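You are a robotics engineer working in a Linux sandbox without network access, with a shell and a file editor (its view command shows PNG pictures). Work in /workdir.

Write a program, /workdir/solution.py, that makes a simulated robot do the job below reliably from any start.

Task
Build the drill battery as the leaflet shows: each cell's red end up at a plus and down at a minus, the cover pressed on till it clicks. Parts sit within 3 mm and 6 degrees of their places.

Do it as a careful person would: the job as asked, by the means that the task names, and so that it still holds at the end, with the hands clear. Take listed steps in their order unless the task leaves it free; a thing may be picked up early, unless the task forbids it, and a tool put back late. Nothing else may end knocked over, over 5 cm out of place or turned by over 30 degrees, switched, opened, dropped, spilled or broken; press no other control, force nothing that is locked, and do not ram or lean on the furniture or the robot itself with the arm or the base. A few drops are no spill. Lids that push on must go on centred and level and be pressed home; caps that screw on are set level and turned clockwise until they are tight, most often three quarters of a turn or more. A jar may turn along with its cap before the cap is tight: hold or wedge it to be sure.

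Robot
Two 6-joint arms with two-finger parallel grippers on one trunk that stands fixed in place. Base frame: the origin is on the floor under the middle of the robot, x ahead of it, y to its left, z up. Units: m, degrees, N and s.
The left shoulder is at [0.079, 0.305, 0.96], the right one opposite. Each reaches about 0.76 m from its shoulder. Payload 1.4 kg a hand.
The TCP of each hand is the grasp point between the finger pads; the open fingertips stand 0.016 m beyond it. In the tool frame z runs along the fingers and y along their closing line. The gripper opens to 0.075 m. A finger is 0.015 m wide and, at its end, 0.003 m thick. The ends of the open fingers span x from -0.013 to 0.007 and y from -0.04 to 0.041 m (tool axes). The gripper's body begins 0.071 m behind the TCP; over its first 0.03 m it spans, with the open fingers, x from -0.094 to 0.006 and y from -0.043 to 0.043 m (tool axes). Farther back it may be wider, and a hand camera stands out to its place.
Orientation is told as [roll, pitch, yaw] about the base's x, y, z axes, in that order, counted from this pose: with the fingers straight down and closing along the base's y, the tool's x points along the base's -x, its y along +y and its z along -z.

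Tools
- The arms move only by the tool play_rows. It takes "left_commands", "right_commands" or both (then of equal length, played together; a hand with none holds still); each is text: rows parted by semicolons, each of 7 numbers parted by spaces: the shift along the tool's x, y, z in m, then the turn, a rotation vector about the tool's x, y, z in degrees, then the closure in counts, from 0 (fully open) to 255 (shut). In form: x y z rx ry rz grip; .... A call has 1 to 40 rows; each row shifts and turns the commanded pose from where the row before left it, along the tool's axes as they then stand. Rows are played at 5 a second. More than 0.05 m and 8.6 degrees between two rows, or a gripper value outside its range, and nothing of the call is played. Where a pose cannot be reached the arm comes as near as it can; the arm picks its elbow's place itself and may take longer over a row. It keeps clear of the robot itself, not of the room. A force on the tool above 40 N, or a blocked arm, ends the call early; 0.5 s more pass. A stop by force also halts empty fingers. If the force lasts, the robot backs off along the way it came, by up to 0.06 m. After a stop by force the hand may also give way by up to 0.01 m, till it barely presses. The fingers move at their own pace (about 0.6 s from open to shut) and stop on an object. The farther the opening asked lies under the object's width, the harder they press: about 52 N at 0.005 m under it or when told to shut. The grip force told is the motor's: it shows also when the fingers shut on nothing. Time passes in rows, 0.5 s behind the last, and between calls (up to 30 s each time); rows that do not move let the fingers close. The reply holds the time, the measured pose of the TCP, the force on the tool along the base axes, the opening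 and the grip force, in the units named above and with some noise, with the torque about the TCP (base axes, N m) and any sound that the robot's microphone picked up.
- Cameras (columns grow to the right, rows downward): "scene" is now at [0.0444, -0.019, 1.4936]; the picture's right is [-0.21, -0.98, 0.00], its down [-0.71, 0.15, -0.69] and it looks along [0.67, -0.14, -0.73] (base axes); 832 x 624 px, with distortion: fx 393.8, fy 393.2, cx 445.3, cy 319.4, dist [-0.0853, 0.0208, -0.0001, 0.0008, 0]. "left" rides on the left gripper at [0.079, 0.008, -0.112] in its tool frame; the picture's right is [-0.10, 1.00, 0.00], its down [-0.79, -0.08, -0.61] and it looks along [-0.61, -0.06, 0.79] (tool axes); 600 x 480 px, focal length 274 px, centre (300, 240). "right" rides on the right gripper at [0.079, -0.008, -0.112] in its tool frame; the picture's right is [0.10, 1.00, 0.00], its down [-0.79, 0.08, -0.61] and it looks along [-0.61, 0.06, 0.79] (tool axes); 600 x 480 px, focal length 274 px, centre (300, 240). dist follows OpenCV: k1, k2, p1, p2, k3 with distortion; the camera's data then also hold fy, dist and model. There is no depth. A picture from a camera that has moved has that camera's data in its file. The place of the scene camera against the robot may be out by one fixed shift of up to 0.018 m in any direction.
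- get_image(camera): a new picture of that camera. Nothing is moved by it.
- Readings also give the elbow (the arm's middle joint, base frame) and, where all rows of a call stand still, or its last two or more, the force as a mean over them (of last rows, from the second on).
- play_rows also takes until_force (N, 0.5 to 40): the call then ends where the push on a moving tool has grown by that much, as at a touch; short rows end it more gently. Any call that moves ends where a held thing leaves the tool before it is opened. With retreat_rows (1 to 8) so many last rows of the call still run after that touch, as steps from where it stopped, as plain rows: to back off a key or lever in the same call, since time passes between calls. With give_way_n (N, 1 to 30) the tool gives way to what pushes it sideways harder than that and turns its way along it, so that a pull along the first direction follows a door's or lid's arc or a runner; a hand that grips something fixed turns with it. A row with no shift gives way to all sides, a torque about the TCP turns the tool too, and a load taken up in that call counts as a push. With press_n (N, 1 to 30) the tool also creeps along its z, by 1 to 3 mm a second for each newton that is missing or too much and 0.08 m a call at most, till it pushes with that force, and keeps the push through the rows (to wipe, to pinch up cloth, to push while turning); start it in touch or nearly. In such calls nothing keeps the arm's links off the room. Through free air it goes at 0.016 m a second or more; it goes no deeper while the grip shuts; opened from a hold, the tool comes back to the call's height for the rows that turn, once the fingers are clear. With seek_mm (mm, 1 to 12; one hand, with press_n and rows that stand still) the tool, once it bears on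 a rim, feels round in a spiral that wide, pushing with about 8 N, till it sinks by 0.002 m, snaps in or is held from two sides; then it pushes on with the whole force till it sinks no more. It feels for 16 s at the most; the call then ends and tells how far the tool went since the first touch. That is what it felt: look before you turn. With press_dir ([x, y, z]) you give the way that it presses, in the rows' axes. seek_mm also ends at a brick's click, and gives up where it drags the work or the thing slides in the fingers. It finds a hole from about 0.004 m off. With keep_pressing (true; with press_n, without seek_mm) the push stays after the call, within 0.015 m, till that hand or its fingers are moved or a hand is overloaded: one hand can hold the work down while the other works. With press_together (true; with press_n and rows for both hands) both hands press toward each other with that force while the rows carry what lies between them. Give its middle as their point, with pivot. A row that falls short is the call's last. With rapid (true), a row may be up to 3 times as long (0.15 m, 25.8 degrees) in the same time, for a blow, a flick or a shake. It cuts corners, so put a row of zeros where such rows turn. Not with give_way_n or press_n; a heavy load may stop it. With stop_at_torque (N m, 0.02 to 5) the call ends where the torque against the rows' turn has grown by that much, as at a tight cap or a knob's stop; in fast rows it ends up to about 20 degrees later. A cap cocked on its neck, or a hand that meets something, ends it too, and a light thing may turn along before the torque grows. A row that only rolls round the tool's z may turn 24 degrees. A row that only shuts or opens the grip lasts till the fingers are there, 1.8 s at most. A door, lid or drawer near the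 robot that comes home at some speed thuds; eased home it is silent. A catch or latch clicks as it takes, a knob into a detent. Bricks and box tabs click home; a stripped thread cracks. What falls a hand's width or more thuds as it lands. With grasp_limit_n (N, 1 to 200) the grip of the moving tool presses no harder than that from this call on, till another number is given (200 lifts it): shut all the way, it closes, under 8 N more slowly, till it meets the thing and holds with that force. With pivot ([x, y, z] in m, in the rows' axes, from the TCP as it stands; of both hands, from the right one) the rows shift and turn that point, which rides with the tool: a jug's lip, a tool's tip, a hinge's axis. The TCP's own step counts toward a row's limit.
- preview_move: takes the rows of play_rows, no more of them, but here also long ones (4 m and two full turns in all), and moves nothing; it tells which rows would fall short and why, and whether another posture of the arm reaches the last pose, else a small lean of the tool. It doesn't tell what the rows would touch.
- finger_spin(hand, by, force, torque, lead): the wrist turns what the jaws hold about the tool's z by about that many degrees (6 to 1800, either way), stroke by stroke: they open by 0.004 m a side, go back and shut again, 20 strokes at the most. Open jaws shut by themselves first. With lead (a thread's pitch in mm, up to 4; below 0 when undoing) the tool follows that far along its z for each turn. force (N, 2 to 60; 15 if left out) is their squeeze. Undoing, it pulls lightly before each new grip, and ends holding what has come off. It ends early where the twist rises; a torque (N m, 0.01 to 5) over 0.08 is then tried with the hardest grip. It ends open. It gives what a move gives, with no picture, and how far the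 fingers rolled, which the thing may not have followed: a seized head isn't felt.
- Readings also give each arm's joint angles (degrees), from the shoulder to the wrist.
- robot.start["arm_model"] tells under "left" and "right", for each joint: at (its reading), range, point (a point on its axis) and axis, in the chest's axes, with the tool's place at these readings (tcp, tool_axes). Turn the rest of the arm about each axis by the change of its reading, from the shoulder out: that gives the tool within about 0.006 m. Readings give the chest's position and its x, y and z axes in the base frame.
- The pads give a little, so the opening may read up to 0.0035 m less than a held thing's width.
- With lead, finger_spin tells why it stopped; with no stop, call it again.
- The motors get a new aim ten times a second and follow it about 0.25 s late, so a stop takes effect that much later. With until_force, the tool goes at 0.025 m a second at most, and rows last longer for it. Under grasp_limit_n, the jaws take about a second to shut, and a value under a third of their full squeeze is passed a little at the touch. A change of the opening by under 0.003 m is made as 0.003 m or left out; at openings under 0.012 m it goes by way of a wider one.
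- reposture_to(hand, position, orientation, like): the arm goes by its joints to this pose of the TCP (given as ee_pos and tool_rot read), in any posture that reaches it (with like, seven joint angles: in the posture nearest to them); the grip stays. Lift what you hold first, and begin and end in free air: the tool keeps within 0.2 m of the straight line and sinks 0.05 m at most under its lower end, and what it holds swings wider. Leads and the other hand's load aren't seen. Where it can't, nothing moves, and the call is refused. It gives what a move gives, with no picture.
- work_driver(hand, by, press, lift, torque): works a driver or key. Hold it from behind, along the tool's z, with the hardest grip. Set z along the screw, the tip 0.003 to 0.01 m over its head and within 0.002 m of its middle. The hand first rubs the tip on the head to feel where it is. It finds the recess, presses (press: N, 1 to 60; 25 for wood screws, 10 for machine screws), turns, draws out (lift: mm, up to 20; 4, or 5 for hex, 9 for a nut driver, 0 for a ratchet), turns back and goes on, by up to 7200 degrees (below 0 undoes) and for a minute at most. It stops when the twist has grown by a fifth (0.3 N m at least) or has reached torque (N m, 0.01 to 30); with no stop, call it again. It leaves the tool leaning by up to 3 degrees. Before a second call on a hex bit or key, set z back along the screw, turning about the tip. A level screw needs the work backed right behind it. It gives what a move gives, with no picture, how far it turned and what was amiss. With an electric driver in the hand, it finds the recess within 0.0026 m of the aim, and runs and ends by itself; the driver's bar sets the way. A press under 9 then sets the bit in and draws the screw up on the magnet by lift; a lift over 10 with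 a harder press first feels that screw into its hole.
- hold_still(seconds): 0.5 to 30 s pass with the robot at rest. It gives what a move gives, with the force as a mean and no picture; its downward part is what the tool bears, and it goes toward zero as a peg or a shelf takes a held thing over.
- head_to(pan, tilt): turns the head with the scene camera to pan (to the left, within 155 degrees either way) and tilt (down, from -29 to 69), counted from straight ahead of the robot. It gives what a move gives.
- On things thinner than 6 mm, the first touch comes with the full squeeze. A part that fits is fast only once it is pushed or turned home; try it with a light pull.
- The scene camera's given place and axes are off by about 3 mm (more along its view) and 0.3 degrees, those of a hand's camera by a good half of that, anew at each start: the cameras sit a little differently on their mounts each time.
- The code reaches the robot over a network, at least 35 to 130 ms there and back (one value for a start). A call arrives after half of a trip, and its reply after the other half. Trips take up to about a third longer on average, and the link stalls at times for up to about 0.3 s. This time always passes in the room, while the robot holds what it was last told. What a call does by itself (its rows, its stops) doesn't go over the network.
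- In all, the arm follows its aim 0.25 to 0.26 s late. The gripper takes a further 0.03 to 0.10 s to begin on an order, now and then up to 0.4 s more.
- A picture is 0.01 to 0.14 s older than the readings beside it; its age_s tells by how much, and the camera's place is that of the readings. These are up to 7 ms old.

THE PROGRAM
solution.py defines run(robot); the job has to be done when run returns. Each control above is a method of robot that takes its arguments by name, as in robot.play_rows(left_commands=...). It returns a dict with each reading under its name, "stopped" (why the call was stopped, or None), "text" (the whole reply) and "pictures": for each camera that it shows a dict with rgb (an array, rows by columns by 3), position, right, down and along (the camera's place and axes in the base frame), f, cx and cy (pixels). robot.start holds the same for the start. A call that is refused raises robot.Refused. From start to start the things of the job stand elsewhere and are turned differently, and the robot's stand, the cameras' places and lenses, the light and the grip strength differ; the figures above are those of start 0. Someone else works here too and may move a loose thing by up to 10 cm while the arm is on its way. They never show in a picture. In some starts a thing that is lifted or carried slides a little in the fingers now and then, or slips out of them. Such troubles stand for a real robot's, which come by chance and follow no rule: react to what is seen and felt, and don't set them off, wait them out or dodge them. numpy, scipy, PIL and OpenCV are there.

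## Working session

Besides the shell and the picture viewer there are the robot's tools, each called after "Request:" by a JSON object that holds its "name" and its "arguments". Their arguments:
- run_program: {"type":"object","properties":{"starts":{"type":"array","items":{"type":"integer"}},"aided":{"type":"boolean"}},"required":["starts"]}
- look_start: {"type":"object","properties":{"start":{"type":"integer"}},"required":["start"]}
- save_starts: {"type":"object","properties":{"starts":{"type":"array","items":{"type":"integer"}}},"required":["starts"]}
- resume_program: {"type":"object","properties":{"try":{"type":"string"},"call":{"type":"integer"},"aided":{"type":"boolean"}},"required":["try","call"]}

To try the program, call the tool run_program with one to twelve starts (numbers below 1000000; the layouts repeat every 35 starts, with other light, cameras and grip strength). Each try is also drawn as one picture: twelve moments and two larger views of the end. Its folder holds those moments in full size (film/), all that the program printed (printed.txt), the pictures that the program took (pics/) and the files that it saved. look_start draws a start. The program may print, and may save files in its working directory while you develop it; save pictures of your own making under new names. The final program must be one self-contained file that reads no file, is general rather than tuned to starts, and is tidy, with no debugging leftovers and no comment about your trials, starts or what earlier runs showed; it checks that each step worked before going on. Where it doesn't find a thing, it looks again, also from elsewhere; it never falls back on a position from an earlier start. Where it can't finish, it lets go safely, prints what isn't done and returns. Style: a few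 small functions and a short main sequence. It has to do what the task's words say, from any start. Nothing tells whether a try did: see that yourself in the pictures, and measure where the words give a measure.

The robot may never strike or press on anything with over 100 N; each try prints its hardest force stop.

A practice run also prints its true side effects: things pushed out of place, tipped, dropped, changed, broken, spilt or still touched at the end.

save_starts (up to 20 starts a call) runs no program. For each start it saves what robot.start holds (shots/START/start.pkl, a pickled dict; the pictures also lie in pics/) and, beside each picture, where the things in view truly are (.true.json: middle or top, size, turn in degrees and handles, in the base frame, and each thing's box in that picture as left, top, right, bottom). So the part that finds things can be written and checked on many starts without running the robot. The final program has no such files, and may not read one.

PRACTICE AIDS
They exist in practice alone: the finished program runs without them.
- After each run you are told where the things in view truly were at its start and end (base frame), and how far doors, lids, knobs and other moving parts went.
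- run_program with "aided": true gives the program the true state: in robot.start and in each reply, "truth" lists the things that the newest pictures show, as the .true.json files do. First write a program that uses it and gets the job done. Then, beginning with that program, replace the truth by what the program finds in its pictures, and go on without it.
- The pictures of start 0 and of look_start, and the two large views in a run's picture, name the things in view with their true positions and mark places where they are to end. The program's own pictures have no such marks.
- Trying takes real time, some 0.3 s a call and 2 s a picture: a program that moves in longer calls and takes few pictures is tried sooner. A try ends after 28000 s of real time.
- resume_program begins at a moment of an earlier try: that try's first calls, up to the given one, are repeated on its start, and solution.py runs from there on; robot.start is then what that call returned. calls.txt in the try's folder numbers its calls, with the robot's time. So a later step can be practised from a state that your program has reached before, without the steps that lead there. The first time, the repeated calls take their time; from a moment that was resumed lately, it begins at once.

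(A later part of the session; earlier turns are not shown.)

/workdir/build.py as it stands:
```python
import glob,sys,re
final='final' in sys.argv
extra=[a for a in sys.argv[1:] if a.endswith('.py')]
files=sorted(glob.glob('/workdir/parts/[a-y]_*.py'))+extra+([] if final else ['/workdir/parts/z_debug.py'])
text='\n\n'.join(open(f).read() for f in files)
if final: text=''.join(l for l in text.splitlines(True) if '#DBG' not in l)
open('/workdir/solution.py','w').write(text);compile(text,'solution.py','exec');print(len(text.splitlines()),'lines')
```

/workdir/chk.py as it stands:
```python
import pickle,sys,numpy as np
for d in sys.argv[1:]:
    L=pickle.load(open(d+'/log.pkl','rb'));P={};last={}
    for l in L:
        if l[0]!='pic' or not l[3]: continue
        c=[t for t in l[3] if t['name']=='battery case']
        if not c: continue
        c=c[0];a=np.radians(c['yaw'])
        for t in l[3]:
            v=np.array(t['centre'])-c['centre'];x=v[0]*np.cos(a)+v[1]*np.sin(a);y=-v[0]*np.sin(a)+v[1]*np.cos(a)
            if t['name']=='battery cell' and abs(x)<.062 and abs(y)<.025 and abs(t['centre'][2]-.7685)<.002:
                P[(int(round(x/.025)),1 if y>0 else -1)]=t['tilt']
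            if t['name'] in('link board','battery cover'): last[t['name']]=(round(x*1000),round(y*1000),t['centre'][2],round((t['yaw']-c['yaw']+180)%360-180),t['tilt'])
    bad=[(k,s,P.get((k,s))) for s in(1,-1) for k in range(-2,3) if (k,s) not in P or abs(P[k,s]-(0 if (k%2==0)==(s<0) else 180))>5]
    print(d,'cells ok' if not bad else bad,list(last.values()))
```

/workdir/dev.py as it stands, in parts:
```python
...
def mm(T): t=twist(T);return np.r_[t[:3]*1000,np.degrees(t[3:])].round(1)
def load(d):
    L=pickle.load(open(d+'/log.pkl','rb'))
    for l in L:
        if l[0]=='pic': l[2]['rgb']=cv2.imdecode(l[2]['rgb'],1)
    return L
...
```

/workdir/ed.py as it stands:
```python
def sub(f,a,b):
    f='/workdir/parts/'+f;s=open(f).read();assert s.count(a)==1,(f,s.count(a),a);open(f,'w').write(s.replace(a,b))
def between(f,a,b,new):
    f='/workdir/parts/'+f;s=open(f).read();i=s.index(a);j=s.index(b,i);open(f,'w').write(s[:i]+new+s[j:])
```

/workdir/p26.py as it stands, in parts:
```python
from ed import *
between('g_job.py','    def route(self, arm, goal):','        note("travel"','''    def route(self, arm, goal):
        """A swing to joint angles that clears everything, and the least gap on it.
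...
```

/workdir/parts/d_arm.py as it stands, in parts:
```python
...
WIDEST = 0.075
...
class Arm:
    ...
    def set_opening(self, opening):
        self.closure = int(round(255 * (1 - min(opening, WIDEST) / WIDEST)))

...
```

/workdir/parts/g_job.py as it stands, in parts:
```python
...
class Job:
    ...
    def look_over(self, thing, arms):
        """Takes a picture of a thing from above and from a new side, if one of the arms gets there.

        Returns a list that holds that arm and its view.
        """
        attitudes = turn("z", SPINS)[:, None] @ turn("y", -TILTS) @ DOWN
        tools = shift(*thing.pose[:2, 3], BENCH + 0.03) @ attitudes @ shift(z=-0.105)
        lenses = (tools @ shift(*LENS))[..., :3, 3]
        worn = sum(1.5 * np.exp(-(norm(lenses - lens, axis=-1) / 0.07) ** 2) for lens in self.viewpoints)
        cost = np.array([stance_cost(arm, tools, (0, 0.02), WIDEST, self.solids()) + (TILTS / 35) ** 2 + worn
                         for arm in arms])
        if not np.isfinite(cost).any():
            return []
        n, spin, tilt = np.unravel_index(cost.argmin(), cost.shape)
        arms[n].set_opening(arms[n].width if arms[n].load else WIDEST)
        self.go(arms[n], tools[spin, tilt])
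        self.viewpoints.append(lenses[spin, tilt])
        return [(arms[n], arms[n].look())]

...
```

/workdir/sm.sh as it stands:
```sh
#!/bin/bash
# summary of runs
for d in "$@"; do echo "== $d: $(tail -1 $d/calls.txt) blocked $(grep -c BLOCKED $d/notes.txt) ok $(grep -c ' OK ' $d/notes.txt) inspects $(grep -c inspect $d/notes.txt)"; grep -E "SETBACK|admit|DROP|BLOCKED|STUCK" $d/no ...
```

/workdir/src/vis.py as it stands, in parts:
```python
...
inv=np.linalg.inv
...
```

```bash
cd /workdir && python - <<'E'
from ed import *
sub('g_job.py','arms[n].set_opening(arms[n].width if arms[n].load else WIDEST)','arms[n].set_opening(WIDEST)')
E
python build.py; (timeout 550 python t18.py > v/plan26.txt 2>&1; cat v/plan26.txt | cut -c1-260); python - <<'E'
from dev import *
W=pickle.load(open('v/worlds.pkl','rb'))
for s,w in W.items():
    lf=[p for n,p in w if n=='leaflet'][0]
    print(s,[ (mm(inv(lf)@p)[:2].round().tolist()) for n,p in w if 'red' in n and (inv(lf)@p)[0,3]>-0.06])
E
```

```text
1551 lines
0: (2s) | r0.8/20/76  r0.6/20/73  r0.7/25/73  r1.0/30/73  r1.0/30/77  l3.3/50/61  r2.0/35/97  l2.0/40/62  l1.8/35/58  l2.3/45/83  l2.4/50/58  r0.7/25/84  4s
1: r1.2/15/78  -> [467.   2.]  (4s) | r0.5/10/72  r0.4/15/71  r0.5/20/70  r0.6/25/70  r0.8/25/64  l1.4/25/60  l1.4/20/62  l1.4/20/66  l1.4/20/70  l3.3/40/99  l0.7/25/73  r0.9/25/77  7s
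2: l1.3/25/70  -> [479. -40.]  (3s) | r0.6/15/71  r0.6/15/68  r0.6/15/65  l0.6/20/64  l0.8/15/65  r1.8/40/107  r1.5/20/69  l1.7/25/59  l1.5/20/59  l1.7/30/88  r0.6/20/77  r0.6/25/86  6s
3: r1.5/35/92  -> [ 547. -120.]  (2s) | r0.4/15/74  r0.4/15/67  r0.4/20/66  r0.5/25/65  r0.9/30/66  l2.5/50/57  r2.4/45/108  l1.1/40/86  -> [509. -33.]  r1.7/30/80  l0.5/20/62  -> [510.  21.]  r1.7/30/70  l2.6/55/104  -> [509. -33.]  r1.9/30/58  r1.0/25/65  r2
4: (4s) | r0.3/10/88  r0.4/15/88  r0.4/15/83  r0.5/20/82  r0.9/20/72  l1.4/20/62  l1.8/30/77  l1.8/35/75  r1.8/30/109  l1.8/45/109  -> [462. -11.]  r1.4/20/89  l1.8/40/57  r0.5/15/92  10s
5: (8s) | l0.3/10/78  l0.4/15/77  l0.4/15/67  l0.4/20/66  r0.8/5/82  r1.1/25/105  r1.2/20/99  r1.2/20/103  r1.2/20/105  l3.1/45/99  l1.6/10/68  r1.0/15/88  11s
6: r1.3/25/70  -> [470.  -7.]  (5s) | l0.3/15/72  l0.5/20/69  l0.5/20/60  l0.7/30/68  r1.0/20/62  r1.1/25/79  r1.3/20/72  r1.3/20/77  r1.4/25/86  l1.7/30/73  l0.7/20/67  r0.8/30/83  7s
7: l0.9/15/82  -> [443. -27.]  (5s) | r0.3/10/81  r0.4/15/80  r0.4/15/72  r0.5/20/72  l0.8/25/66  l1.2/15/74  r1.3/15/88  l1.8/30/87  l1.7/30/80  l1.9/50/138  -> [404.  60.]  r1.4/20/72  l0.7/20/72  r0.8/15/80  11s
8: r0.8/10/76  -> [463. -59.]  (5s) | l0.4/20/70  l0.6/25/65  r0.7/15/65  r0.7/10/65  r0.9/10/68  r1.1/25/92  r1.2/20/86  l1.5/20/58  r1.5/25/97  l1.8/35/68  r0.6/20/80  r0.6/25/88  8s
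9: r0.9/15/78  -> [487.  -3.]  (5s) | r0.3/15/70  l0.5/15/63  l0.5/20/62  l0.6/25/61  l0.9/30/66  r1.5/25/68  r1.4/20/77  r1.5/20/68  r1.6/20/57  l2.0/30/60  l0.8/25/68  r1.0/30/75  8s
10: l1.0/15/67  -> [515.  42.]  (3s) | l0.4/20/65  l0.7/25/64  l0.8/25/58  l1.0/30/61  r1.2/30/58  r1.5/35/62  r1.6/30/59  l1.8/35/93  r1.4/25/63  r3.0/35/88  l0.7/25/73  l0.9/30/82  5s
11: r1.1/20/61  -> [520. -77.]  (2s) | r0.7/20/66  r0.8/20/64  r0.8/20/63  l1.0/35/63  r0.9/25/64  r2.0/45/106  l2.1/40/55  l1.9/35/55  l1.8/35/66  l1.9/35/75  l0.7/10/69  -> [430.  43.]  r0.6/25/78  r0.8/30/87  4s
13: l1.6/30/60  -> [473.  93.]  (3s) | l0.5/15/69  l0.5/15/75  l0.5/10/75  l0.5/15/87  l1.1/30/105  r1.4/30/67  r1.8/35/70  l1.7/25/93  r1.8/35/59  l2.4/45/127  l0.6/20/75  l0.7/25/83  7s
14: r0.8/10/111  -> [ 374. -127.]  (7s) | l0.3/15/69  l0.5/20/67  r0.5/5/102  r0.6/5/104  r0.8/5/106  r1.1/25/125  r1.2/20/120  l1.5/20/61  r1.3/20/124  l2.6/50/108  -> [441. -71.]  r1.4/15/116  r0.4/5/97  r0.9/5/98  14s
15: (11s) | l0.5/15/79  l0.5/10/80  l0.4/10/89  l0.5/5/90  r0.8/20/67  r1.2/15/64  r1.4/20/69  l1.4/20/92  r1.5/20/62  r1.6/20/58  l2.8/-10/86  l1.7/0/82  15s
17: l1.8/40/62  -> [536. 101.]  (3s) | l0.3/15/75  l0.4/15/64  l0.5/20/62  l0.6/25/61  l1.7/45/78  r2.0/40/54  r2.5/45/53  l1.9/35/91  r2.4/45/55  r6.6/60/114  -> [500.  14.]  l1.7/30/63  l1.5/0/61  l1.3/35/72  7s
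18: l0.8/10/109  -> [394.  37.]  (8s) | l0.3/10/103  l0.3/10/95  l0.3/10/87  l0.4/15/86  r1.3/25/65  r1.2/25/95  r1.3/20/86  r1.3/20/84  r1.3/20/80  l1.4/15/72  l1.5/-5/88  l1.2/5/92  12s
19: r0.9/15/106  -> [ 487. -141.]  (4s) | r0.3/10/93  r0.4/15/92  r0.4/15/83  r0.9/35/105  r0.7/20/72  l1.8/40/61  r1.8/30/107  l2.5/45/55  r1.9/35/97  l2.5/50/109  -> [452. -56.]  r1.4/20/66  r0.6/5/80  r0.9/5/83  9s
0 [[-43.0, 143.0]]
1 [[45.0, 256.0], [2.0, -285.0], [-60.0, -260.0]]
2 [[34.0, -287.0], [-19.0, 300.0], [-32.0, 210.0]]
3 [[58.0, 296.0], [-43.0, 188.0]]
4 [[59.0, 266.0], [7.0, 314.0], [-47.0, -279.0], [-52.0, -334.0]]
5 [[55.0, 247.0], [-33.0, 299.0], [-56.0, -187.0]]
6 [[-24.0, 290.0], [-41.0, 91.0], [-42.0, -297.0], [-54.0, -352.0]]
7 [[101.0, 278.0], [-3.0, 262.0], [-19.0, -245.0]]
8 [[-12.0, 262.0], [-17.0, -275.0], [-38.0, 202.0]]
9 [[-8.0, 242.0], [-27.0, -228.0], [-60.0, 310.0]]
10 [[-37.0, 245.0], [-29.0, -261.0], [-58.0, 374.0]]
11 [[9.0, -276.0], [-41.0, 189.0]]
13 [[-24.0, 276.0], [-48.0, -179.0]]
14 [[118.0, 254.0], [-43.0, -154.0]]
15 [[33.0, 297.0], [-14.0, -281.0]]
17 [[94.0, -291.0], [-33.0, 294.0]]
18 [[-54.0, 208.0], [-48.0, -217.0], [-46.0, -273.0]]
19 [[53.0, 308.0], [38.0, 253.0], [26.0, -273.0]]
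```

Request:
{"name": "run_program", "arguments": {"starts": [141,143,144,145,147,149,154,157,159,162], "aided": true}}

```text
start 141: the program ran to its end; ended at 890 s after 461 calls; force stops 0; side effects: none; picture: runs/033_start141/film.png
truly, at the start (base frame, m): battery case middle [0.46, -0.039, 0.771], turned -61.0 degrees; battery cell middle [0.475, 0.235, 0.765], turned 90.0 degrees; battery cell middle [0.475, 0.18, 0.765], turned 90.0 degrees; battery cell middle [0.475, 0.125, 0.765], turned 90.0 degrees; battery cell middle [0.501, 0.302, 0.761], turned -107.0 degrees; battery cell middle [0.682, 0.202, 0.761], turned 165.0 degrees; battery cell middle [0.491, -0.299, 0.765], turned 86.0 degrees; battery cell middle [0.487, -0.353, 0.765], turned 86.0 degrees; battery cell middle [0.483, -0.408, 0.765], turned 86.0 degrees; battery cell middle [0.551, -0.303, 0.765], turned 86.0 degrees; battery cell middle [0.618, -0.335, 0.761], turned 170.0 degrees; link board middle [0.364, 0.25, 0.765], turned 68.0 degrees; battery cover middle [0.375, -0.269, 0.77], turned 65.0 degrees; cell block middle [0.517, -0.356, 0.748], turned -94.0 degrees; hand crank middle [0.54, 0.611, 0.79], turned 90.0 degrees; cell block middle [0.505, 0.18, 0.748], turned -90.0 degrees
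truly, at the end (base frame, m): battery case middle [0.466, -0.01, 0.771], turned 74.0 degrees; battery cell middle [0.46, 0.017, 0.768], turned 2.0 degrees; battery cell middle [0.467, 0.042, 0.768], turned -15.0 degrees; battery cell middle [0.44, -0.055, 0.768], turned -151.0 degrees; battery cell middle [0.447, -0.031, 0.768], turned 161.0 degrees; battery cell middle [0.454, -0.007, 0.768], turned 175.0 degrees; link board middle [0.466, -0.01, 0.815], turned 74.0 degrees; battery cover middle [0.466, -0.01, 0.796], turned 74.0 degrees; punch box middle [0.28, -0.64, 0.748], turned -4.0 degrees; brown mailer left inner wall middle [0.298, -0.742, 0.741], turned to -0.0 degrees (shut 90.0, open 0.0); small grindstone middle [0.44, 0.675, 0.748], turned -90.0 degrees; brown mailer left wall top middle [0.298, -0.774, 0.741], turned to -0.0 degrees (shut 90.0, open 0.0); cell block middle [0.516, -0.356, 0.748], turned -94.0 degrees; hand crank middle [0.54, 0.611, 0.79], turned 90.0 degrees; brown mailer left outer wall middle [0.298, -0.807, 0.741], turned to -0.0 degrees (shut 90.0, open 0.0); brown mailer left front ear middle [0.223, -0.82, 0.741], turned to -0.0 degrees (shut 90.0, open 0.0)
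truly, parts that move: brown mailer left inner wall turns from 90 (shut) to 0 (open) degrees: -0 at the start, -0 to -0 on the way, -0 at the end; brown mailer left wall top turns from 90 (shut) to 0 (open) degrees: -0 at the start, -0 to -0 on the way, -0 at the end; brown mailer left outer wall turns from 90 (shut) to 0 (open) degrees: -0 at the start, -0 to -0 on the way, -0 at the end; brown mailer left front ear turns from 90 (shut) to 0 (open) degrees: -0 at the start, -0 to -0 on the way, -0 at the end

start 143: the program ran to its end; ended at 819 s after 453 calls; force stops 0; side effects: none; picture: runs/033_start143/film.png
truly, at the start (base frame, m): battery case middle [0.584, -0.016, 0.771], turned 111.0 degrees; battery cell middle [0.483, 0.317, 0.761], turned 49.0 degrees; battery cell middle [0.514, 0.195, 0.765], turned 91.0 degrees; battery cell middle [0.515, 0.14, 0.765], turned 91.0 degrees; battery cell middle [0.742, 0.233, 0.761], turned -146.0 degrees; battery cell middle [0.642, 0.124, 0.761], turned -64.0 degrees; battery cell middle [0.494, -0.282, 0.765], turned 81.0 degrees; battery cell middle [0.388, -0.301, 0.761], turned 80.0 degrees; battery cell middle [0.477, -0.391, 0.765], turned 81.0 degrees; battery cell middle [0.554, -0.292, 0.765], turned 81.0 degrees; battery cell middle [0.545, -0.346, 0.765], turned 81.0 degrees; link board middle [0.427, 0.064, 0.765], turned 80.0 degrees; battery cover middle [0.42, -0.153, 0.77], turned -95.0 degrees; punch box middle [0.33, -0.64, 0.748], turned -4.0 degrees; brown mailer left inner wall middle [0.348, -0.742, 0.741], turned to -0.0 degrees (shut 90.0, open 0.0); brown mailer left wall top middle [0.348, -0.774, 0.741], turned to -0.0 degrees (shut 90.0, open 0.0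)
truly, at the end (base frame, m): battery case middle [0.531, -0.118, 0.771], turned 43.0 degrees; battery cell middle [0.502, -0.162, 0.768], turned -57.0 degrees; battery cell middle [0.558, -0.11, 0.768], turned 135.0 degrees; battery cell middle [0.521, -0.144, 0.768], turned 132.0 degrees; battery cell middle [0.576, -0.093, 0.768], turned 152.0 degrees; battery cell middle [0.539, -0.127, 0.768], turned -156.0 degrees; battery cell middle [0.521, -0.109, 0.768], turned 121.0 degrees; battery cell middle [0.503, -0.126, 0.768], turned 121.0 degrees; battery cell middle [0.485, -0.143, 0.768], turned 171.0 degrees; battery cell middle [0.558, -0.075, 0.768], turned 107.0 degrees; battery cell middle [0.54, -0.093, 0.768], turned 121.0 degrees; link board middle [0.531, -0.118, 0.815], turned 43.0 degrees; battery cover middle [0.531, -0.118, 0.796], turned 43.0 degrees; punch box middle [0.33, -0.64, 0.748], turned -4.0 degrees; brown mailer left inner wall middle [0.348, -0.742, 0.741], turned to -0.0 degrees (shut 90.0, open 0.0); brown mailer left wall top middle [0.348, -0.774, 0.741], turned to -0.0 degrees (shut 90.0, open 0.0)
truly, parts that move: brown mailer left inner wall turns from 90 (shut) to 0 (open) degrees: -0 at the start, -0 to -0 on the way, -0 at the end; brown mailer left wall top turns from 90 (shut) to 0 (open) degrees: -0 at the start, -0 to -0 on the way, -0 at the end

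start 144: the program ran to its end; ended at 659 s after 365 calls; force stops 0; side effects: none; picture: runs/033_start144/film.png
truly, at the start (base frame, m): battery case middle [0.431, -0.091, 0.771], turned -26.0 degrees; battery cell middle [0.449, 0.267, 0.761], turned 51.0 degrees; battery cell middle [0.467, 0.15, 0.765], turned 93.0 degrees; battery cell middle [0.47, 0.095, 0.765], turned 93.0 degrees; battery cell middle [0.626, 0.243, 0.761], turned 130.0 degrees; battery cell middle [0.676, 0.195, 0.761], turned 67.0 degrees; battery cell middle [0.499, -0.339, 0.765], turned 85.0 degrees; battery cell middle [0.494, -0.393, 0.765], turned 85.0 degrees; battery cell middle [0.489, -0.448, 0.765], turned 85.0 degrees; battery cell middle [0.559, -0.344, 0.765], turned 85.0 degrees; battery cell middle [0.554, -0.399, 0.765], turned 85.0 degrees; link board middle [0.354, 0.186, 0.765], turned 109.0 degrees; battery cover middle [0.374, -0.28, 0.77], turned -96.0 degrees; cell block middle [0.524, -0.396, 0.748], turned -95.0 degrees; small grindstone middle [0.44, 0.625, 0.748], turned -90.0 degrees; cell block middle [0.497, 0.151, 0.748], turned -87.0 degrees
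truly, at the end (base frame, m): battery case middle [0.43, -0.091, 0.771], turned -26.0 degrees; battery cell middle [0.412, -0.069, 0.768], turned 28.0 degrees; battery cell middle [0.39, -0.058, 0.767], turned 121.0 degrees; battery cell middle [0.457, -0.091, 0.769], turned 76.0 degrees; battery cell middle [0.435, -0.079, 0.769], turned 66.0 degrees; battery cell middle [0.479, -0.102, 0.77], turned 49.0 degrees; link board middle [0.428, -0.09, 0.815], turned -26.0 degrees; battery cover middle [0.429, -0.091, 0.796], turned -26.0 degrees; punch box middle [0.28, -0.69, 0.748], turned -4.0 degrees; small grindstone middle [0.44, 0.625, 0.748], turned -90.0 degrees; hand crank middle [0.54, 0.561, 0.79], turned 90.0 degrees; brown mailer left inner wall middle [0.298, -0.792, 0.741], turned to -0.0 degrees (shut 90.0, open 0.0); cell block middle [0.523, -0.396, 0.748], turned -95.0 degrees; tool rest middle [0.54, 0.642, 0.786], turned -90.0 degrees; brown mailer left wall top middle [0.298, -0.824, 0.741], turned to -0.0 degrees (shut 90.0, open 0.0); peg block middle [0.54, 0.65, 0.758], turned -90.0 degrees
truly, parts that move: brown mailer left inner wall turns from 90 (shut) to 0 (open) degrees: -0 at the start, -0 to -0 on the way, -0 at the end; brown mailer left wall top turns from 90 (shut) to 0 (open) degrees: -0 at the start, -0 to -0 on the way, -0 at the end

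start 145: the program ran to its end; ended at 712 s after 380 calls; force stops 0; side effects: none; picture: runs/033_start145/film.png
truly, at the start (base frame, m): battery case middle [0.399, -0.048, 0.771], turned -69.0 degrees; battery cell middle [0.459, 0.275, 0.761], turned 66.0 degrees; battery cell middle [0.371, 0.16, 0.765], turned 91.0 degrees; battery cell middle [0.372, 0.105, 0.765], turned 91.0 degrees; battery cell middle [0.507, 0.183, 0.761], turned -108.0 degrees; battery cell middle [0.595, 0.132, 0.761], turned -128.0 degrees; battery cell middle [0.423, -0.293, 0.765], turned 81.0 degrees; battery cell middle [0.414, -0.347, 0.765], turned 81.0 degrees; battery cell middle [0.406, -0.402, 0.765], turned 81.0 degrees; battery cell middle [0.482, -0.302, 0.765], turned 81.0 degrees; battery cell middle [0.474, -0.356, 0.765], turned 81.0 degrees; link board middle [0.265, 0.15, 0.765], turned 120.0 degrees; battery cover middle [0.298, -0.314, 0.77], turned -79.0 degrees; cell block middle [0.444, -0.352, 0.748], turned -99.0 degrees; hand crank middle [0.44, 0.561, 0.79], turned 90.0 degrees; cell block middle [0.401, 0.161, 0.748], turned -89.0 degrees
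truly, at the end (base frame, m): battery case middle [0.4, -0.047, 0.771], turned -69.0 degrees; battery cell middle [0.406, -0.098, 0.768], turned -80.0 degrees; battery cell middle [0.396, -0.075, 0.768], turned 99.0 degrees; battery cell middle [0.388, -0.051, 0.768], turned 165.0 degrees; battery cell middle [0.379, -0.028, 0.768], turned 146.0 degrees; battery cell middle [0.37, -0.004, 0.768], turned 164.0 degrees; link board middle [0.399, -0.046, 0.815], turned -70.0 degrees; battery cover middle [0.4, -0.047, 0.796], turned -69.0 degrees; small grindstone middle [0.34, 0.625, 0.748], turned -90.0 degrees; hand crank middle [0.44, 0.561, 0.79], turned 90.0 degrees; punch box middle [0.18, -0.69, 0.748], turned -4.0 degrees; tool rest middle [0.44, 0.642, 0.786], turned -90.0 degrees; cell block middle [0.443, -0.352, 0.748], turned -98.0 degrees; spacer pillar middle [0.44, 0.695, 0.79], turned -90.0 degrees; peg block middle [0.44, 0.65, 0.758], turned -90.0 degrees; brown mailer left inner wall middle [0.198, -0.792, 0.741], turned to -0.0 degrees (shut 90.0, open 0.0)
truly, parts that move: brown mailer left inner wall turns from 90 (shut) to 0 (open) degrees: -0 at the start, -0 to -0 on the way, -0 at the end

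start 147: the program ran to its end; ended at 670 s after 365 calls; force stops 0; side effects: none; picture: runs/033_start147/film.png
truly, at the start (base frame, m): battery case middle [0.491, 0.067, 0.771], turned -70.0 degrees; battery cell middle [0.43, 0.373, 0.761], turned 160.0 degrees; battery cell middle [0.425, 0.28, 0.765], turned 90.0 degrees; battery cell middle [0.425, 0.225, 0.765], turned 90.0 degrees; battery cell middle [0.668, 0.305, 0.761], turned 25.0 degrees; battery cell middle [0.567, 0.286, 0.761], turned -163.0 degrees; battery cell middle [0.411, -0.206, 0.765], turned 98.0 degrees; battery cell middle [0.419, -0.26, 0.765], turned 98.0 degrees; battery cell middle [0.426, -0.315, 0.765], turned 98.0 degrees; battery cell middle [0.47, -0.198, 0.765], turned 98.0 degrees; battery cell middle [0.566, -0.219, 0.761], turned -58.0 degrees; link board middle [0.33, 0.172, 0.765], turned 111.0 degrees; battery cover middle [0.318, -0.158, 0.77], turned -81.0 degrees; cell block middle [0.448, -0.256, 0.748], turned -82.0 degrees; cell block middle [0.455, 0.28, 0.748], turned -90.0 degrees; hand crank middle [0.49, 0.711, 0.79], turned 90.0 degrees
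truly, at the end (base frame, m): battery case middle [0.439, -0.021, 0.771], turned -1.0 degrees; battery cell middle [0.413, -0.008, 0.768], turned 145.0 degrees; battery cell middle [0.439, -0.009, 0.768], turned 92.0 degrees; battery cell middle [0.489, -0.01, 0.768], turned 91.0 degrees; battery cell middle [0.389, -0.007, 0.768], turned 100.0 degrees; battery cell middle [0.463, -0.009, 0.768], turned 95.0 degrees; link board middle [0.439, -0.022, 0.815], turned -1.0 degrees; battery cover middle [0.439, -0.021, 0.796], turned -1.0 degrees; punch box middle [0.23, -0.54, 0.748], turned -4.0 degrees; brown mailer left inner wall middle [0.248, -0.642, 0.741], turned to -0.0 degrees (shut 90.0, open 0.0); brown mailer left wall top middle [0.248, -0.674, 0.741], turned to -0.0 degrees (shut 90.0, open 0.0); brown mailer left outer wall middle [0.248, -0.707, 0.741], turned to -0.0 degrees (shut 90.0, open 0.0); brown mailer left front ear middle [0.173, -0.72, 0.741], turned to -0.0 degrees (shut 90.0, open 0.0); brown mailer left back ear middle [0.323, -0.72, 0.741], turned to 0.0 degrees (shut 90.0, open 0.0); brown mailer left lid wing middle [0.4, -0.727, 0.741], turned to 0.0 degrees (shut 90.0, open 0.0); brown mailer front wall middle [0.171, -0.815, 0.741], turned to 0.0 degrees (shut 90.0, open 0.0)
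truly, parts that move: brown mailer left front ear turns from 90 (shut) to 0 (open) degrees: -0 at the start, -0 to -0 on the way, -0 at the end; brown mailer left lid wing turns from 90 (shut) to 0 (open) degrees: 0 at the start, 0 to 0 on the way, 0 at the end; brown mailer left inner wall turns from 90 (shut) to 0 (open) degrees: -0 at the start, -0 to -0 on the way, -0 at the end; brown mailer left wall top turns from 90 (shut) to 0 (open) degrees: -0 at the start, -0 to -0 on the way, -0 at the end; brown mailer left outer wall turns from 90 (shut) to 0 (open) degrees: -0 at the start, -0 to -0 on the way, -0 at the end; brown mailer left back ear turns from 90 (shut) to 0 (open) degrees: 0 at the start, 0 to 0 on the way, 0 at the end; brown mailer front wall turns from 90 (shut) to 0 (open) degrees: 0 at the start, 0 to 0 on the way, 0 at the end

start 149: the program ran to its end; ended at 639 s after 373 calls; force stops 0; side effects: none; picture: runs/033_start149/film.png
truly, at the start (base frame, m): battery case middle [0.508, 0.038, 0.771], turned 50.0 degrees; battery cell middle [0.474, 0.33, 0.765], turned 87.0 degrees; battery cell middle [0.472, 0.275, 0.765], turned 87.0 degrees; battery cell middle [0.469, 0.22, 0.765], turned 87.0 degrees; battery cell middle [0.57, 0.302, 0.761], turned -36.0 degrees; battery cell middle [0.625, 0.235, 0.761], turned 25.0 degrees; battery cell middle [0.475, -0.155, 0.765], turned 90.0 degrees; battery cell middle [0.475, -0.21, 0.765], turned 90.0 degrees; battery cell middle [0.475, -0.265, 0.765], turned 90.0 degrees; battery cell middle [0.535, -0.155, 0.765], turned 90.0 degrees; battery cell middle [0.598, -0.238, 0.761], turned -12.0 degrees; link board middle [0.373, 0.295, 0.765], turned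 94.0 degrees; battery cover middle [0.362, -0.103, 0.77], turned -90.0 degrees; cell block middle [0.505, -0.21, 0.748], turned -90.0 degrees; cell block middle [0.502, 0.274, 0.748], turned -93.0 degrees; punch box middle [0.28, -0.54, 0.748], turned -4.0 degrees
truly, at the end (base frame, m): battery case middle [0.496, 0.032, 0.771], turned -29.0 degrees; battery cell middle [0.48, 0.056, 0.768], turned 56.0 degrees; battery cell middle [0.458, 0.068, 0.768], turned 90.0 degrees; battery cell middle [0.502, 0.044, 0.768], turned 75.0 degrees; battery cell middle [0.524, 0.031, 0.768], turned -65.0 degrees; battery cell middle [0.546, 0.019, 0.768], turned 74.0 degrees; link board middle [0.496, 0.032, 0.815], turned -29.0 degrees; battery cover middle [0.496, 0.032, 0.796], turned -29.0 degrees; punch box middle [0.28, -0.54, 0.748], turned -4.0 degrees; brown mailer left inner wall middle [0.298, -0.642, 0.741], turned to -0.0 degrees (shut 90.0, open 0.0); brown mailer left wall top middle [0.298, -0.674, 0.741], turned to -0.0 degrees (shut 90.0, open 0.0); brown mailer left front ear middle [0.223, -0.72, 0.741], turned to -0.0 degrees (shut 90.0, open 0.0); brown mailer left outer wall middle [0.298, -0.707, 0.741], turned to -0.0 degrees (shut 90.0, open 0.0); brown mailer left back ear middle [0.373, -0.72, 0.741], turned to 0.0 degrees (shut 90.0, open 0.0); brown mailer front wall middle [0.221, -0.815, 0.741], turned to 0.0 degrees (shut 90.0, open 0.0); brown mailer left lid wing middle [0.45, -0.727, 0.741], turned to 0.0 degrees (shut 90.0, open 0.0)
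truly, parts that move: brown mailer left front ear turns from 90 (shut) to 0 (open) degrees: -0 at the start, -0 to -0 on the way, -0 at the end; brown mailer left inner wall turns from 90 (shut) to 0 (open) degrees: -0 at the start, -0 to -0 on the way, -0 at the end; brown mailer left wall top turns from 90 (shut) to 0 (open) degrees: -0 at the start, -0 to -0 on the way, -0 at the end; brown mailer left lid wing turns from 90 (shut) to 0 (open) degrees: 0 at the start, 0 to 0 on the way, 0 at the end; brown mailer left outer wall turns from 90 (shut) to 0 (open) degrees: -0 at the start, -0 to -0 on the way, -0 at the end; brown mailer left back ear turns from 90 (shut) to 0 (open) degrees: 0 at the start, 0 to 0 on the way, 0 at the end; brown mailer front wall turns from 90 (shut) to 0 (open) degrees: 0 at the start, 0 to 0 on the way, 0 at the end

start 154: the program ran to its end; ended at 651 s after 362 calls; force stops 0; side effects: none; picture: runs/033_start154/film.png
truly, at the start (base frame, m): battery case middle [0.433, -0.066, 0.771], turned -118.0 degrees; battery cell middle [0.291, 0.1, 0.761], turned -24.0 degrees; battery cell middle [0.375, 0.13, 0.765], turned 90.0 degrees; battery cell middle [0.375, 0.075, 0.765], turned 90.0 degrees; battery cell middle [0.328, 0.249, 0.761], turned 71.0 degrees; battery cell middle [0.651, 0.094, 0.761], turned -45.0 degrees; battery cell middle [0.367, -0.351, 0.765], turned 93.0 degrees; battery cell middle [0.37, -0.406, 0.765], turned 93.0 degrees; battery cell middle [0.373, -0.461, 0.765], turned 93.0 degrees; battery cell middle [0.427, -0.348, 0.765], turned 93.0 degrees; battery cell middle [0.488, -0.312, 0.761], turned -7.0 degrees; link board middle [0.283, -0.146, 0.765], turned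 -75.0 degrees; battery cover middle [0.274, -0.349, 0.77], turned -93.0 degrees; cell block middle [0.4, -0.404, 0.748], turned -87.0 degrees; cell block middle [0.405, 0.13, 0.748], turned -90.0 degrees; leaflet middle [0.627, -0.16, 0.873], turned -90.0 degrees
truly, at the end (base frame, m): battery case middle [0.365, -0.12, 0.771], turned -74.0 degrees; battery cell middle [0.37, -0.093, 0.768], turned -56.0 degrees; battery cell middle [0.363, -0.069, 0.768], turned 55.0 degrees; battery cell middle [0.36, -0.148, 0.768], turned 111.0 degrees; battery cell middle [0.353, -0.123, 0.768], turned 40.0 degrees; battery cell middle [0.366, -0.172, 0.768], turned -119.0 degrees; battery cell middle [0.377, -0.117, 0.768], turned -144.0 degrees; battery cell middle [0.383, -0.141, 0.768], turned 19.0 degrees; battery cell middle [0.39, -0.166, 0.768], turned -146.0 degrees; battery cell middle [0.346, -0.1, 0.768], turned 138.0 degrees; battery cell middle [0.339, -0.075, 0.768], turned 38.0 degrees; link board middle [0.364, -0.12, 0.815], turned -74.0 degrees; battery cover middle [0.365, -0.12, 0.796], turned -75.0 degrees; small grindstone middle [0.34, 0.625, 0.748], turned -90.0 degrees; cell block middle [0.398, -0.404, 0.748], turned -87.0 degrees; hand crank middle [0.44, 0.561, 0.79], turned 90.0 degrees

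start 157: the program ran to its end; ended at 985 s after 471 calls; force stops 0; side effects: none; picture: runs/033_start157/film.png
truly, at the start (base frame, m): battery case middle [0.537, 0.024, 0.771], turned -164.0 degrees; battery cell middle [0.398, 0.379, 0.761], turned 107.0 degrees; battery cell middle [0.515, 0.285, 0.765], turned 90.0 degrees; battery cell middle [0.515, 0.23, 0.765], turned 90.0 degrees; battery cell middle [0.559, 0.425, 0.761], turned 179.0 degrees; battery cell middle [0.657, 0.389, 0.761], turned 35.0 degrees; battery cell middle [0.519, -0.154, 0.765], turned 90.0 degrees; battery cell middle [0.519, -0.209, 0.765], turned 90.0 degrees; battery cell middle [0.519, -0.264, 0.765], turned 90.0 degrees; battery cell middle [0.579, -0.154, 0.765], turned 90.0 degrees; battery cell middle [0.778, -0.197, 0.761], turned -113.0 degrees; link board middle [0.421, 0.245, 0.765], turned 77.0 degrees; battery cover middle [0.418, -0.164, 0.77], turned -99.0 degrees; punch box middle [0.33, -0.54, 0.748], turned -4.0 degrees; brown mailer left inner wall middle [0.348, -0.642, 0.741], turned to -0.0 degrees (shut 90.0, open 0.0); brown mailer left wall top middle [0.348, -0.674, 0.741], turned to -0.0 degrees (shut 90.0, open 0.0)
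truly, at the end (base frame, m): battery case middle [0.535, 0.097, 0.771], turned -46.0 degrees; link board middle [0.535, 0.097, 0.815], turned -46.0 degrees; battery cover middle [0.535, 0.097, 0.796], turned -46.0 degrees; punch box middle [0.33, -0.54, 0.748], turned -4.0 degrees; brown mailer left inner wall middle [0.348, -0.642, 0.741], turned to -0.0 degrees (shut 90.0, open 0.0); brown mailer left wall top middle [0.348, -0.674, 0.741], turned to -0.0 degrees (shut 90.0, open 0.0); brown mailer left front ear middle [0.273, -0.72, 0.741], turned to -0.0 degrees (shut 90.0, open 0.0); brown mailer left outer wall middle [0.348, -0.707, 0.741], turned to -0.0 degrees (shut 90.0, open 0.0); brown mailer left back ear middle [0.423, -0.72, 0.741], turned to 0.0 degrees (shut 90.0, open 0.0); brown mailer front wall middle [0.271, -0.815, 0.741], turned to 0.0 degrees (shut 90.0, open 0.0); brown mailer middle [0.348, -0.815, 0.741], turned -90.0 degrees
truly, parts that move: brown mailer left inner wall turns from 90 (shut) to 0 (open) degrees: -0 at the start, -0 to -0 on the way, -0 at the end; brown mailer left wall top turns from 90 (shut) to 0 (open) degrees: -0 at the start, -0 to -0 on the way, -0 at the end; brown mailer left front ear turns from 90 (shut) to 0 (open) degrees: -0 at the start, -0 to -0 on the way, -0 at the end; brown mailer left outer wall turns from 90 (shut) to 0 (open) degrees: -0 at the start, -0 to -0 on the way, -0 at the end; brown mailer left back ear turns from 90 (shut) to 0 (open) degrees: 0 at the start, 0 to 0 on the way, 0 at the end; brown mailer front wall turns from 90 (shut) to 0 (open) degrees: 0 at the start, 0 to 0 on the way, 0 at the end

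start 159: the program ran to its end; ended at 637 s after 380 calls; force stops 0; side effects: none; picture: runs/033_start159/film.png
truly, at the start (base frame, m): battery case middle [0.541, -0.089, 0.771], turned 78.0 degrees; battery cell middle [0.486, 0.224, 0.761], turned -56.0 degrees; battery cell middle [0.475, 0.13, 0.765], turned 90.0 degrees; battery cell middle [0.475, 0.075, 0.765], turned 90.0 degrees; battery cell middle [0.685, 0.156, 0.761], turned 39.0 degrees; battery cell middle [0.67, 0.1, 0.761], turned -108.0 degrees; battery cell middle [0.477, -0.298, 0.765], turned 91.0 degrees; battery cell middle [0.438, -0.369, 0.761], turned 146.0 degrees; battery cell middle [0.537, -0.297, 0.765], turned 91.0 degrees; battery cell middle [0.651, -0.426, 0.761], turned -126.0 degrees; link board middle [0.379, -0.021, 0.765], turned 71.0 degrees; battery cover middle [0.367, -0.328, 0.77], turned -95.0 degrees; cell block middle [0.508, -0.352, 0.748], turned -89.0 degrees; small grindstone middle [0.44, 0.625, 0.748], turned -90.0 degrees; tool rest middle [0.54, 0.642, 0.786], turned -90.0 degrees; cell block middle [0.505, 0.13, 0.748], turned -90.0 degrees
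truly, at the end (base frame, m): battery case middle [0.485, -0.173, 0.771], turned 29.0 degrees; battery cell middle [0.447, -0.209, 0.768], turned -65.0 degrees; battery cell middle [0.469, -0.197, 0.768], turned 27.0 degrees; battery cell middle [0.492, -0.184, 0.768], turned 21.0 degrees; battery cell middle [0.535, -0.16, 0.768], turned -78.0 degrees; battery cell middle [0.435, -0.187, 0.768], turned 154.0 degrees; battery cell middle [0.457, -0.175, 0.768], turned -165.0 degrees; battery cell middle [0.479, -0.162, 0.768], turned 135.0 degrees; battery cell middle [0.523, -0.138, 0.768], turned 106.0 degrees; link board middle [0.485, -0.173, 0.815], turned 29.0 degrees; battery cover middle [0.485, -0.173, 0.796], turned 29.0 degrees; punch box middle [0.28, -0.69, 0.748], turned -4.0 degrees; small grindstone middle [0.44, 0.625, 0.748], turned -90.0 degrees; hand crank middle [0.54, 0.561, 0.79], turned 90.0 degrees; brown mailer left inner wall middle [0.298, -0.792, 0.741], turned to -0.0 degrees (shut 90.0, open 0.0); cell block middle [0.507, -0.352, 0.748], turned -89.0 degrees
truly, parts that move: brown mailer left inner wall turns from 90 (shut) to 0 (open) degrees: -0 at the start, -0 to -0 on the way, -0 at the end

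start 162: the program ran to its end; ended at 589 s after 351 calls; force stops 0; side effects: none; picture: runs/033_start162/film.png
truly, at the start (base frame, m): battery case middle [0.427, -0.039, 0.771], turned -136.0 degrees; battery cell middle [0.495, 0.309, 0.761], turned -43.0 degrees; battery cell middle [0.425, 0.18, 0.765], turned 90.0 degrees; battery cell middle [0.425, 0.125, 0.765], turned 90.0 degrees; battery cell middle [0.677, 0.193, 0.761], turned -18.0 degrees; battery cell middle [0.558, 0.143, 0.761], turned -12.0 degrees; battery cell middle [0.392, -0.305, 0.765], turned 94.0 degrees; battery cell middle [0.396, -0.36, 0.765], turned 94.0 degrees; battery cell middle [0.4, -0.414, 0.765], turned 94.0 degrees; battery cell middle [0.452, -0.301, 0.765], turned 94.0 degrees; battery cell middle [0.528, -0.306, 0.761], turned 100.0 degrees; link board middle [0.344, 0.195, 0.765], turned -90.0 degrees; battery cover middle [0.308, -0.283, 0.77], turned -82.0 degrees; cell block middle [0.426, -0.358, 0.748], turned -86.0 degrees; cell block middle [0.455, 0.18, 0.748], turned -90.0 degrees; hand crank middle [0.49, 0.611, 0.79], turned 90.0 degrees
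truly, at the end (base frame, m): battery case middle [0.415, -0.036, 0.771], turned -74.0 degrees; battery cell middle [0.416, -0.088, 0.768], turned 14.0 degrees; battery cell middle [0.403, -0.04, 0.768], turned 154.0 degrees; battery cell middle [0.41, -0.064, 0.768], turned 168.0 degrees; battery cell middle [0.396, -0.016, 0.768], turned 157.0 degrees; battery cell middle [0.39, 0.009, 0.768], turned 155.0 degrees; link board middle [0.415, -0.036, 0.815], turned -74.0 degrees; battery cover middle [0.415, -0.036, 0.796], turned -74.0 degrees; punch box middle [0.23, -0.64, 0.748], turned -4.0 degrees; cell block middle [0.426, -0.358, 0.748], turned -86.0 degrees; small grindstone middle [0.39, 0.675, 0.748], turned -90.0 degrees; brown mailer left inner wall middle [0.248, -0.742, 0.741], turned to -0.0 degrees (shut 90.0, open 0.0); hand crank middle [0.49, 0.611, 0.79], turned 90.0 degrees; brown mailer left wall top middle [0.248, -0.774, 0.741], turned to -0.0 degrees (shut 90.0, open 0.0); tool rest middle [0.49, 0.692, 0.786], turned -90.0 degrees; brown mailer left outer wall middle [0.248, -0.807, 0.741], turned to -0.0 degrees (shut 90.0, open 0.0)
truly, parts that move: brown mailer left inner wall turns from 90 (shut) to 0 (open) degrees: -0 at the start, -0 to -0 on the way, -0 at the end; brown mailer left wall top turns from 90 (shut) to 0 (open) degrees: -0 at the start, -0 to -0 on the way, -0 at the end; brown mailer left outer wall turns from 90 (shut) to 0 (open) degrees: -0 at the start, -0 to -0 on the way, -0 at the end
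```

```bash
cd /workdir && mkdir -p old/v26 && cp parts/*.py old/v26/ && N=20 ./sm.sh runs/033*; python chk.py runs/033* 2>&1 | cut -c1-200; grep -H "travel" runs/033*/notes.txt | awk '$8>7' | cut -c1-140 | head -40
```

```text
== runs/033_start141: 461 889.8 s play_rows blocked 1 ok 23 inspects 12
[26 76] SETBACK the right arm stopped in row 7 (right hand): the held thing left the tool; the commanded pose is now the measured one
[127 254] SETBACK the right arm stopped in row 7 (right hand): the held thing left the tool; the commanded pose is now the measured one
[165 325] SETBACK the right arm stopped in row 6 (right hand): the held thing left the tool; the commanded pose is now the measured one
[200 393] SETBACK the left arm stopped in row 5 (left hand): the held thing left the tool; the commanded pose is now the measured one
[286 525] edge 0.0258 BLOCKED [-2.6 -0.3 22.7  0.5  0.9 -1.3] [-1.7, 3.6, 5.8]
== runs/033_start143: 453 818.5 s play_rows blocked 2 ok 26 inspects 12
[193 325] edge 0.0258 BLOCKED [ 3.6 -2.7 25.1 -0.8  1.4  1.5] [0.1, 0.8, 5.1]
[194 332] STUCK [14.3 -5.6 -3.6 -1.2  1.1  1.6]
[194 332] SETBACK the cell with its red end up does not go in
[221 385] edge 0.0258 BLOCKED [ 1.2  0.1 24.  -0.5 -0.3  0. ] [-3.8, 4.2, 6.2]
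[222 393] STUCK [ 23.4  -0.2  19.3  -0.6 -10.3   0.3]
[222 393] SETBACK the cell with its red end up does not go in
== runs/033_start144: 365 658.9 s play_rows blocked 2 ok 22 inspects 12
[221 395] edge 0.0258 BLOCKED [-0.8 -0.8 24.6 -0.4  1.8  2.2] [1.9, -1.3, 8.6]
[359 635] edge 0.008 BLOCKED [-1.7 -1.4  6.7 -1.7  0.1  0.2] [-1.0, -0.5, 7.8]
== runs/033_start145: 380 712.0 s play_rows blocked 1 ok 23 inspects 12
[125 237] SETBACK the right arm stopped in row 17 (right hand): the held thing left the tool; the commanded pose is now the measured one
[374 688] edge 0.008 BLOCKED [-0.3 -1.3  7.7 -1.8 -0.9  0.2] [3.0, 2.2, 8.7]
== runs/033_start147: 365 670.3 s play_rows blocked 0 ok 24 inspects 12
== runs/033_start149: 373 638.5 s play_rows blocked 0 ok 24 inspects 12
== runs/033_start154: 362 651.3 s play_rows blocked 0 ok 24 inspects 12
== runs/033_start157: 471 985.1 s play_rows blocked 3 ok 21 inspects 12
[154 254] edge 0.0258 BLOCKED [-1.1 -0.9 24.3  0.9  0.4 -2.6] [-6.2, 3.0, 6.7]
[184 311] edge 0.0258 BLOCKED [-1.8 -0.2 23.9  0.1 -0.4 -1.5] [-2.9, -2.4, 5.7]
[198 352] SETBACK the right arm stopped in row 8 (right hand): the held thing left the tool; the commanded pose is now the measured one
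[274 519] SETBACK the fingers do not get down to the cell with its red end down
[292 600] SETBACK the cell with its red end down is not where it was
[436 914] SETBACK the cover is not seen in the hand
[465 964] edge 0.008 BLOCKED [-0.7  0.6  4.9 -0.1  0.1  0.4] [-0.6, -0.9, 6.8]
== runs/033_start159: 380 637.4 s play_rows blocked 1 ok 23 inspects 12
[189 305] edge 0.0258 BLOCKED [-2.5  1.5 20.9 -0.5 -0.3  2.4] [-1.6, 2.1, 5.7]
== runs/033_start162: 351 589.3 s play_rows blocked 0 ok 24 inspects 12
runs/033_start141 cells ok [(0, 0, 0.815, 0, 0), (0, 0, 0.796, 0, 0)]
runs/033_start143 cells ok [(0, 0, 0.815, 0, 0), (0, 0, 0.796, 0, 0)]
runs/033_start144 cells ok [(-2, 0, 0.815, 0, 2), (-1, 0, 0.796, 0, 2)]
runs/033_start145 cells ok [(-1, -1, 0.815, -1, 0), (0, 0, 0.796, 0, 0)]
runs/033_start147 cells ok [(0, -1, 0.815, 0, 0), (0, 0, 0.796, 0, 0)]
runs/033_start149 cells ok [(0, 0, 0.815, 0, 0), (0, 0, 0.796, 0, 0)]
runs/033_start154 cells ok [(0, -1, 0.815, 0, 0), (0, 0, 0.796, -1, 0)]
runs/033_start157 cells ok [(0, 0, 0.815, 0, 0), (0, 0, 0.796, 0, 0)]
runs/033_start159 cells ok [(0, 0, 0.815, 0, 0), (0, 0, 0.796, 0, 0)]
runs/033_start162 cells ok [(0, 0, 0.815, 0, 0), (0, 0, 0.796, 0, 0)]
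runs/033_start144/notes.txt:[256 459] travel left arch 15 tries 12 gap 0.016 [55. 49. 78. -2. 99.  9.]
runs/033_start147/notes.txt:[271 488] travel left arch 15 tries 12 gap 0.021 [ 36.  13. 136. -18.  94.   7.]
runs/033_start154/notes.txt:[275 503] travel left arch 10 tries 11 gap 0.011 [ 42.  34. 105.  -4.  88.  -1.]
runs/033_start162/notes.txt:[269 451] travel left arch 10 tries 11 gap 0.013 [ 55.  34.  99.   3. 118.  33.]
```

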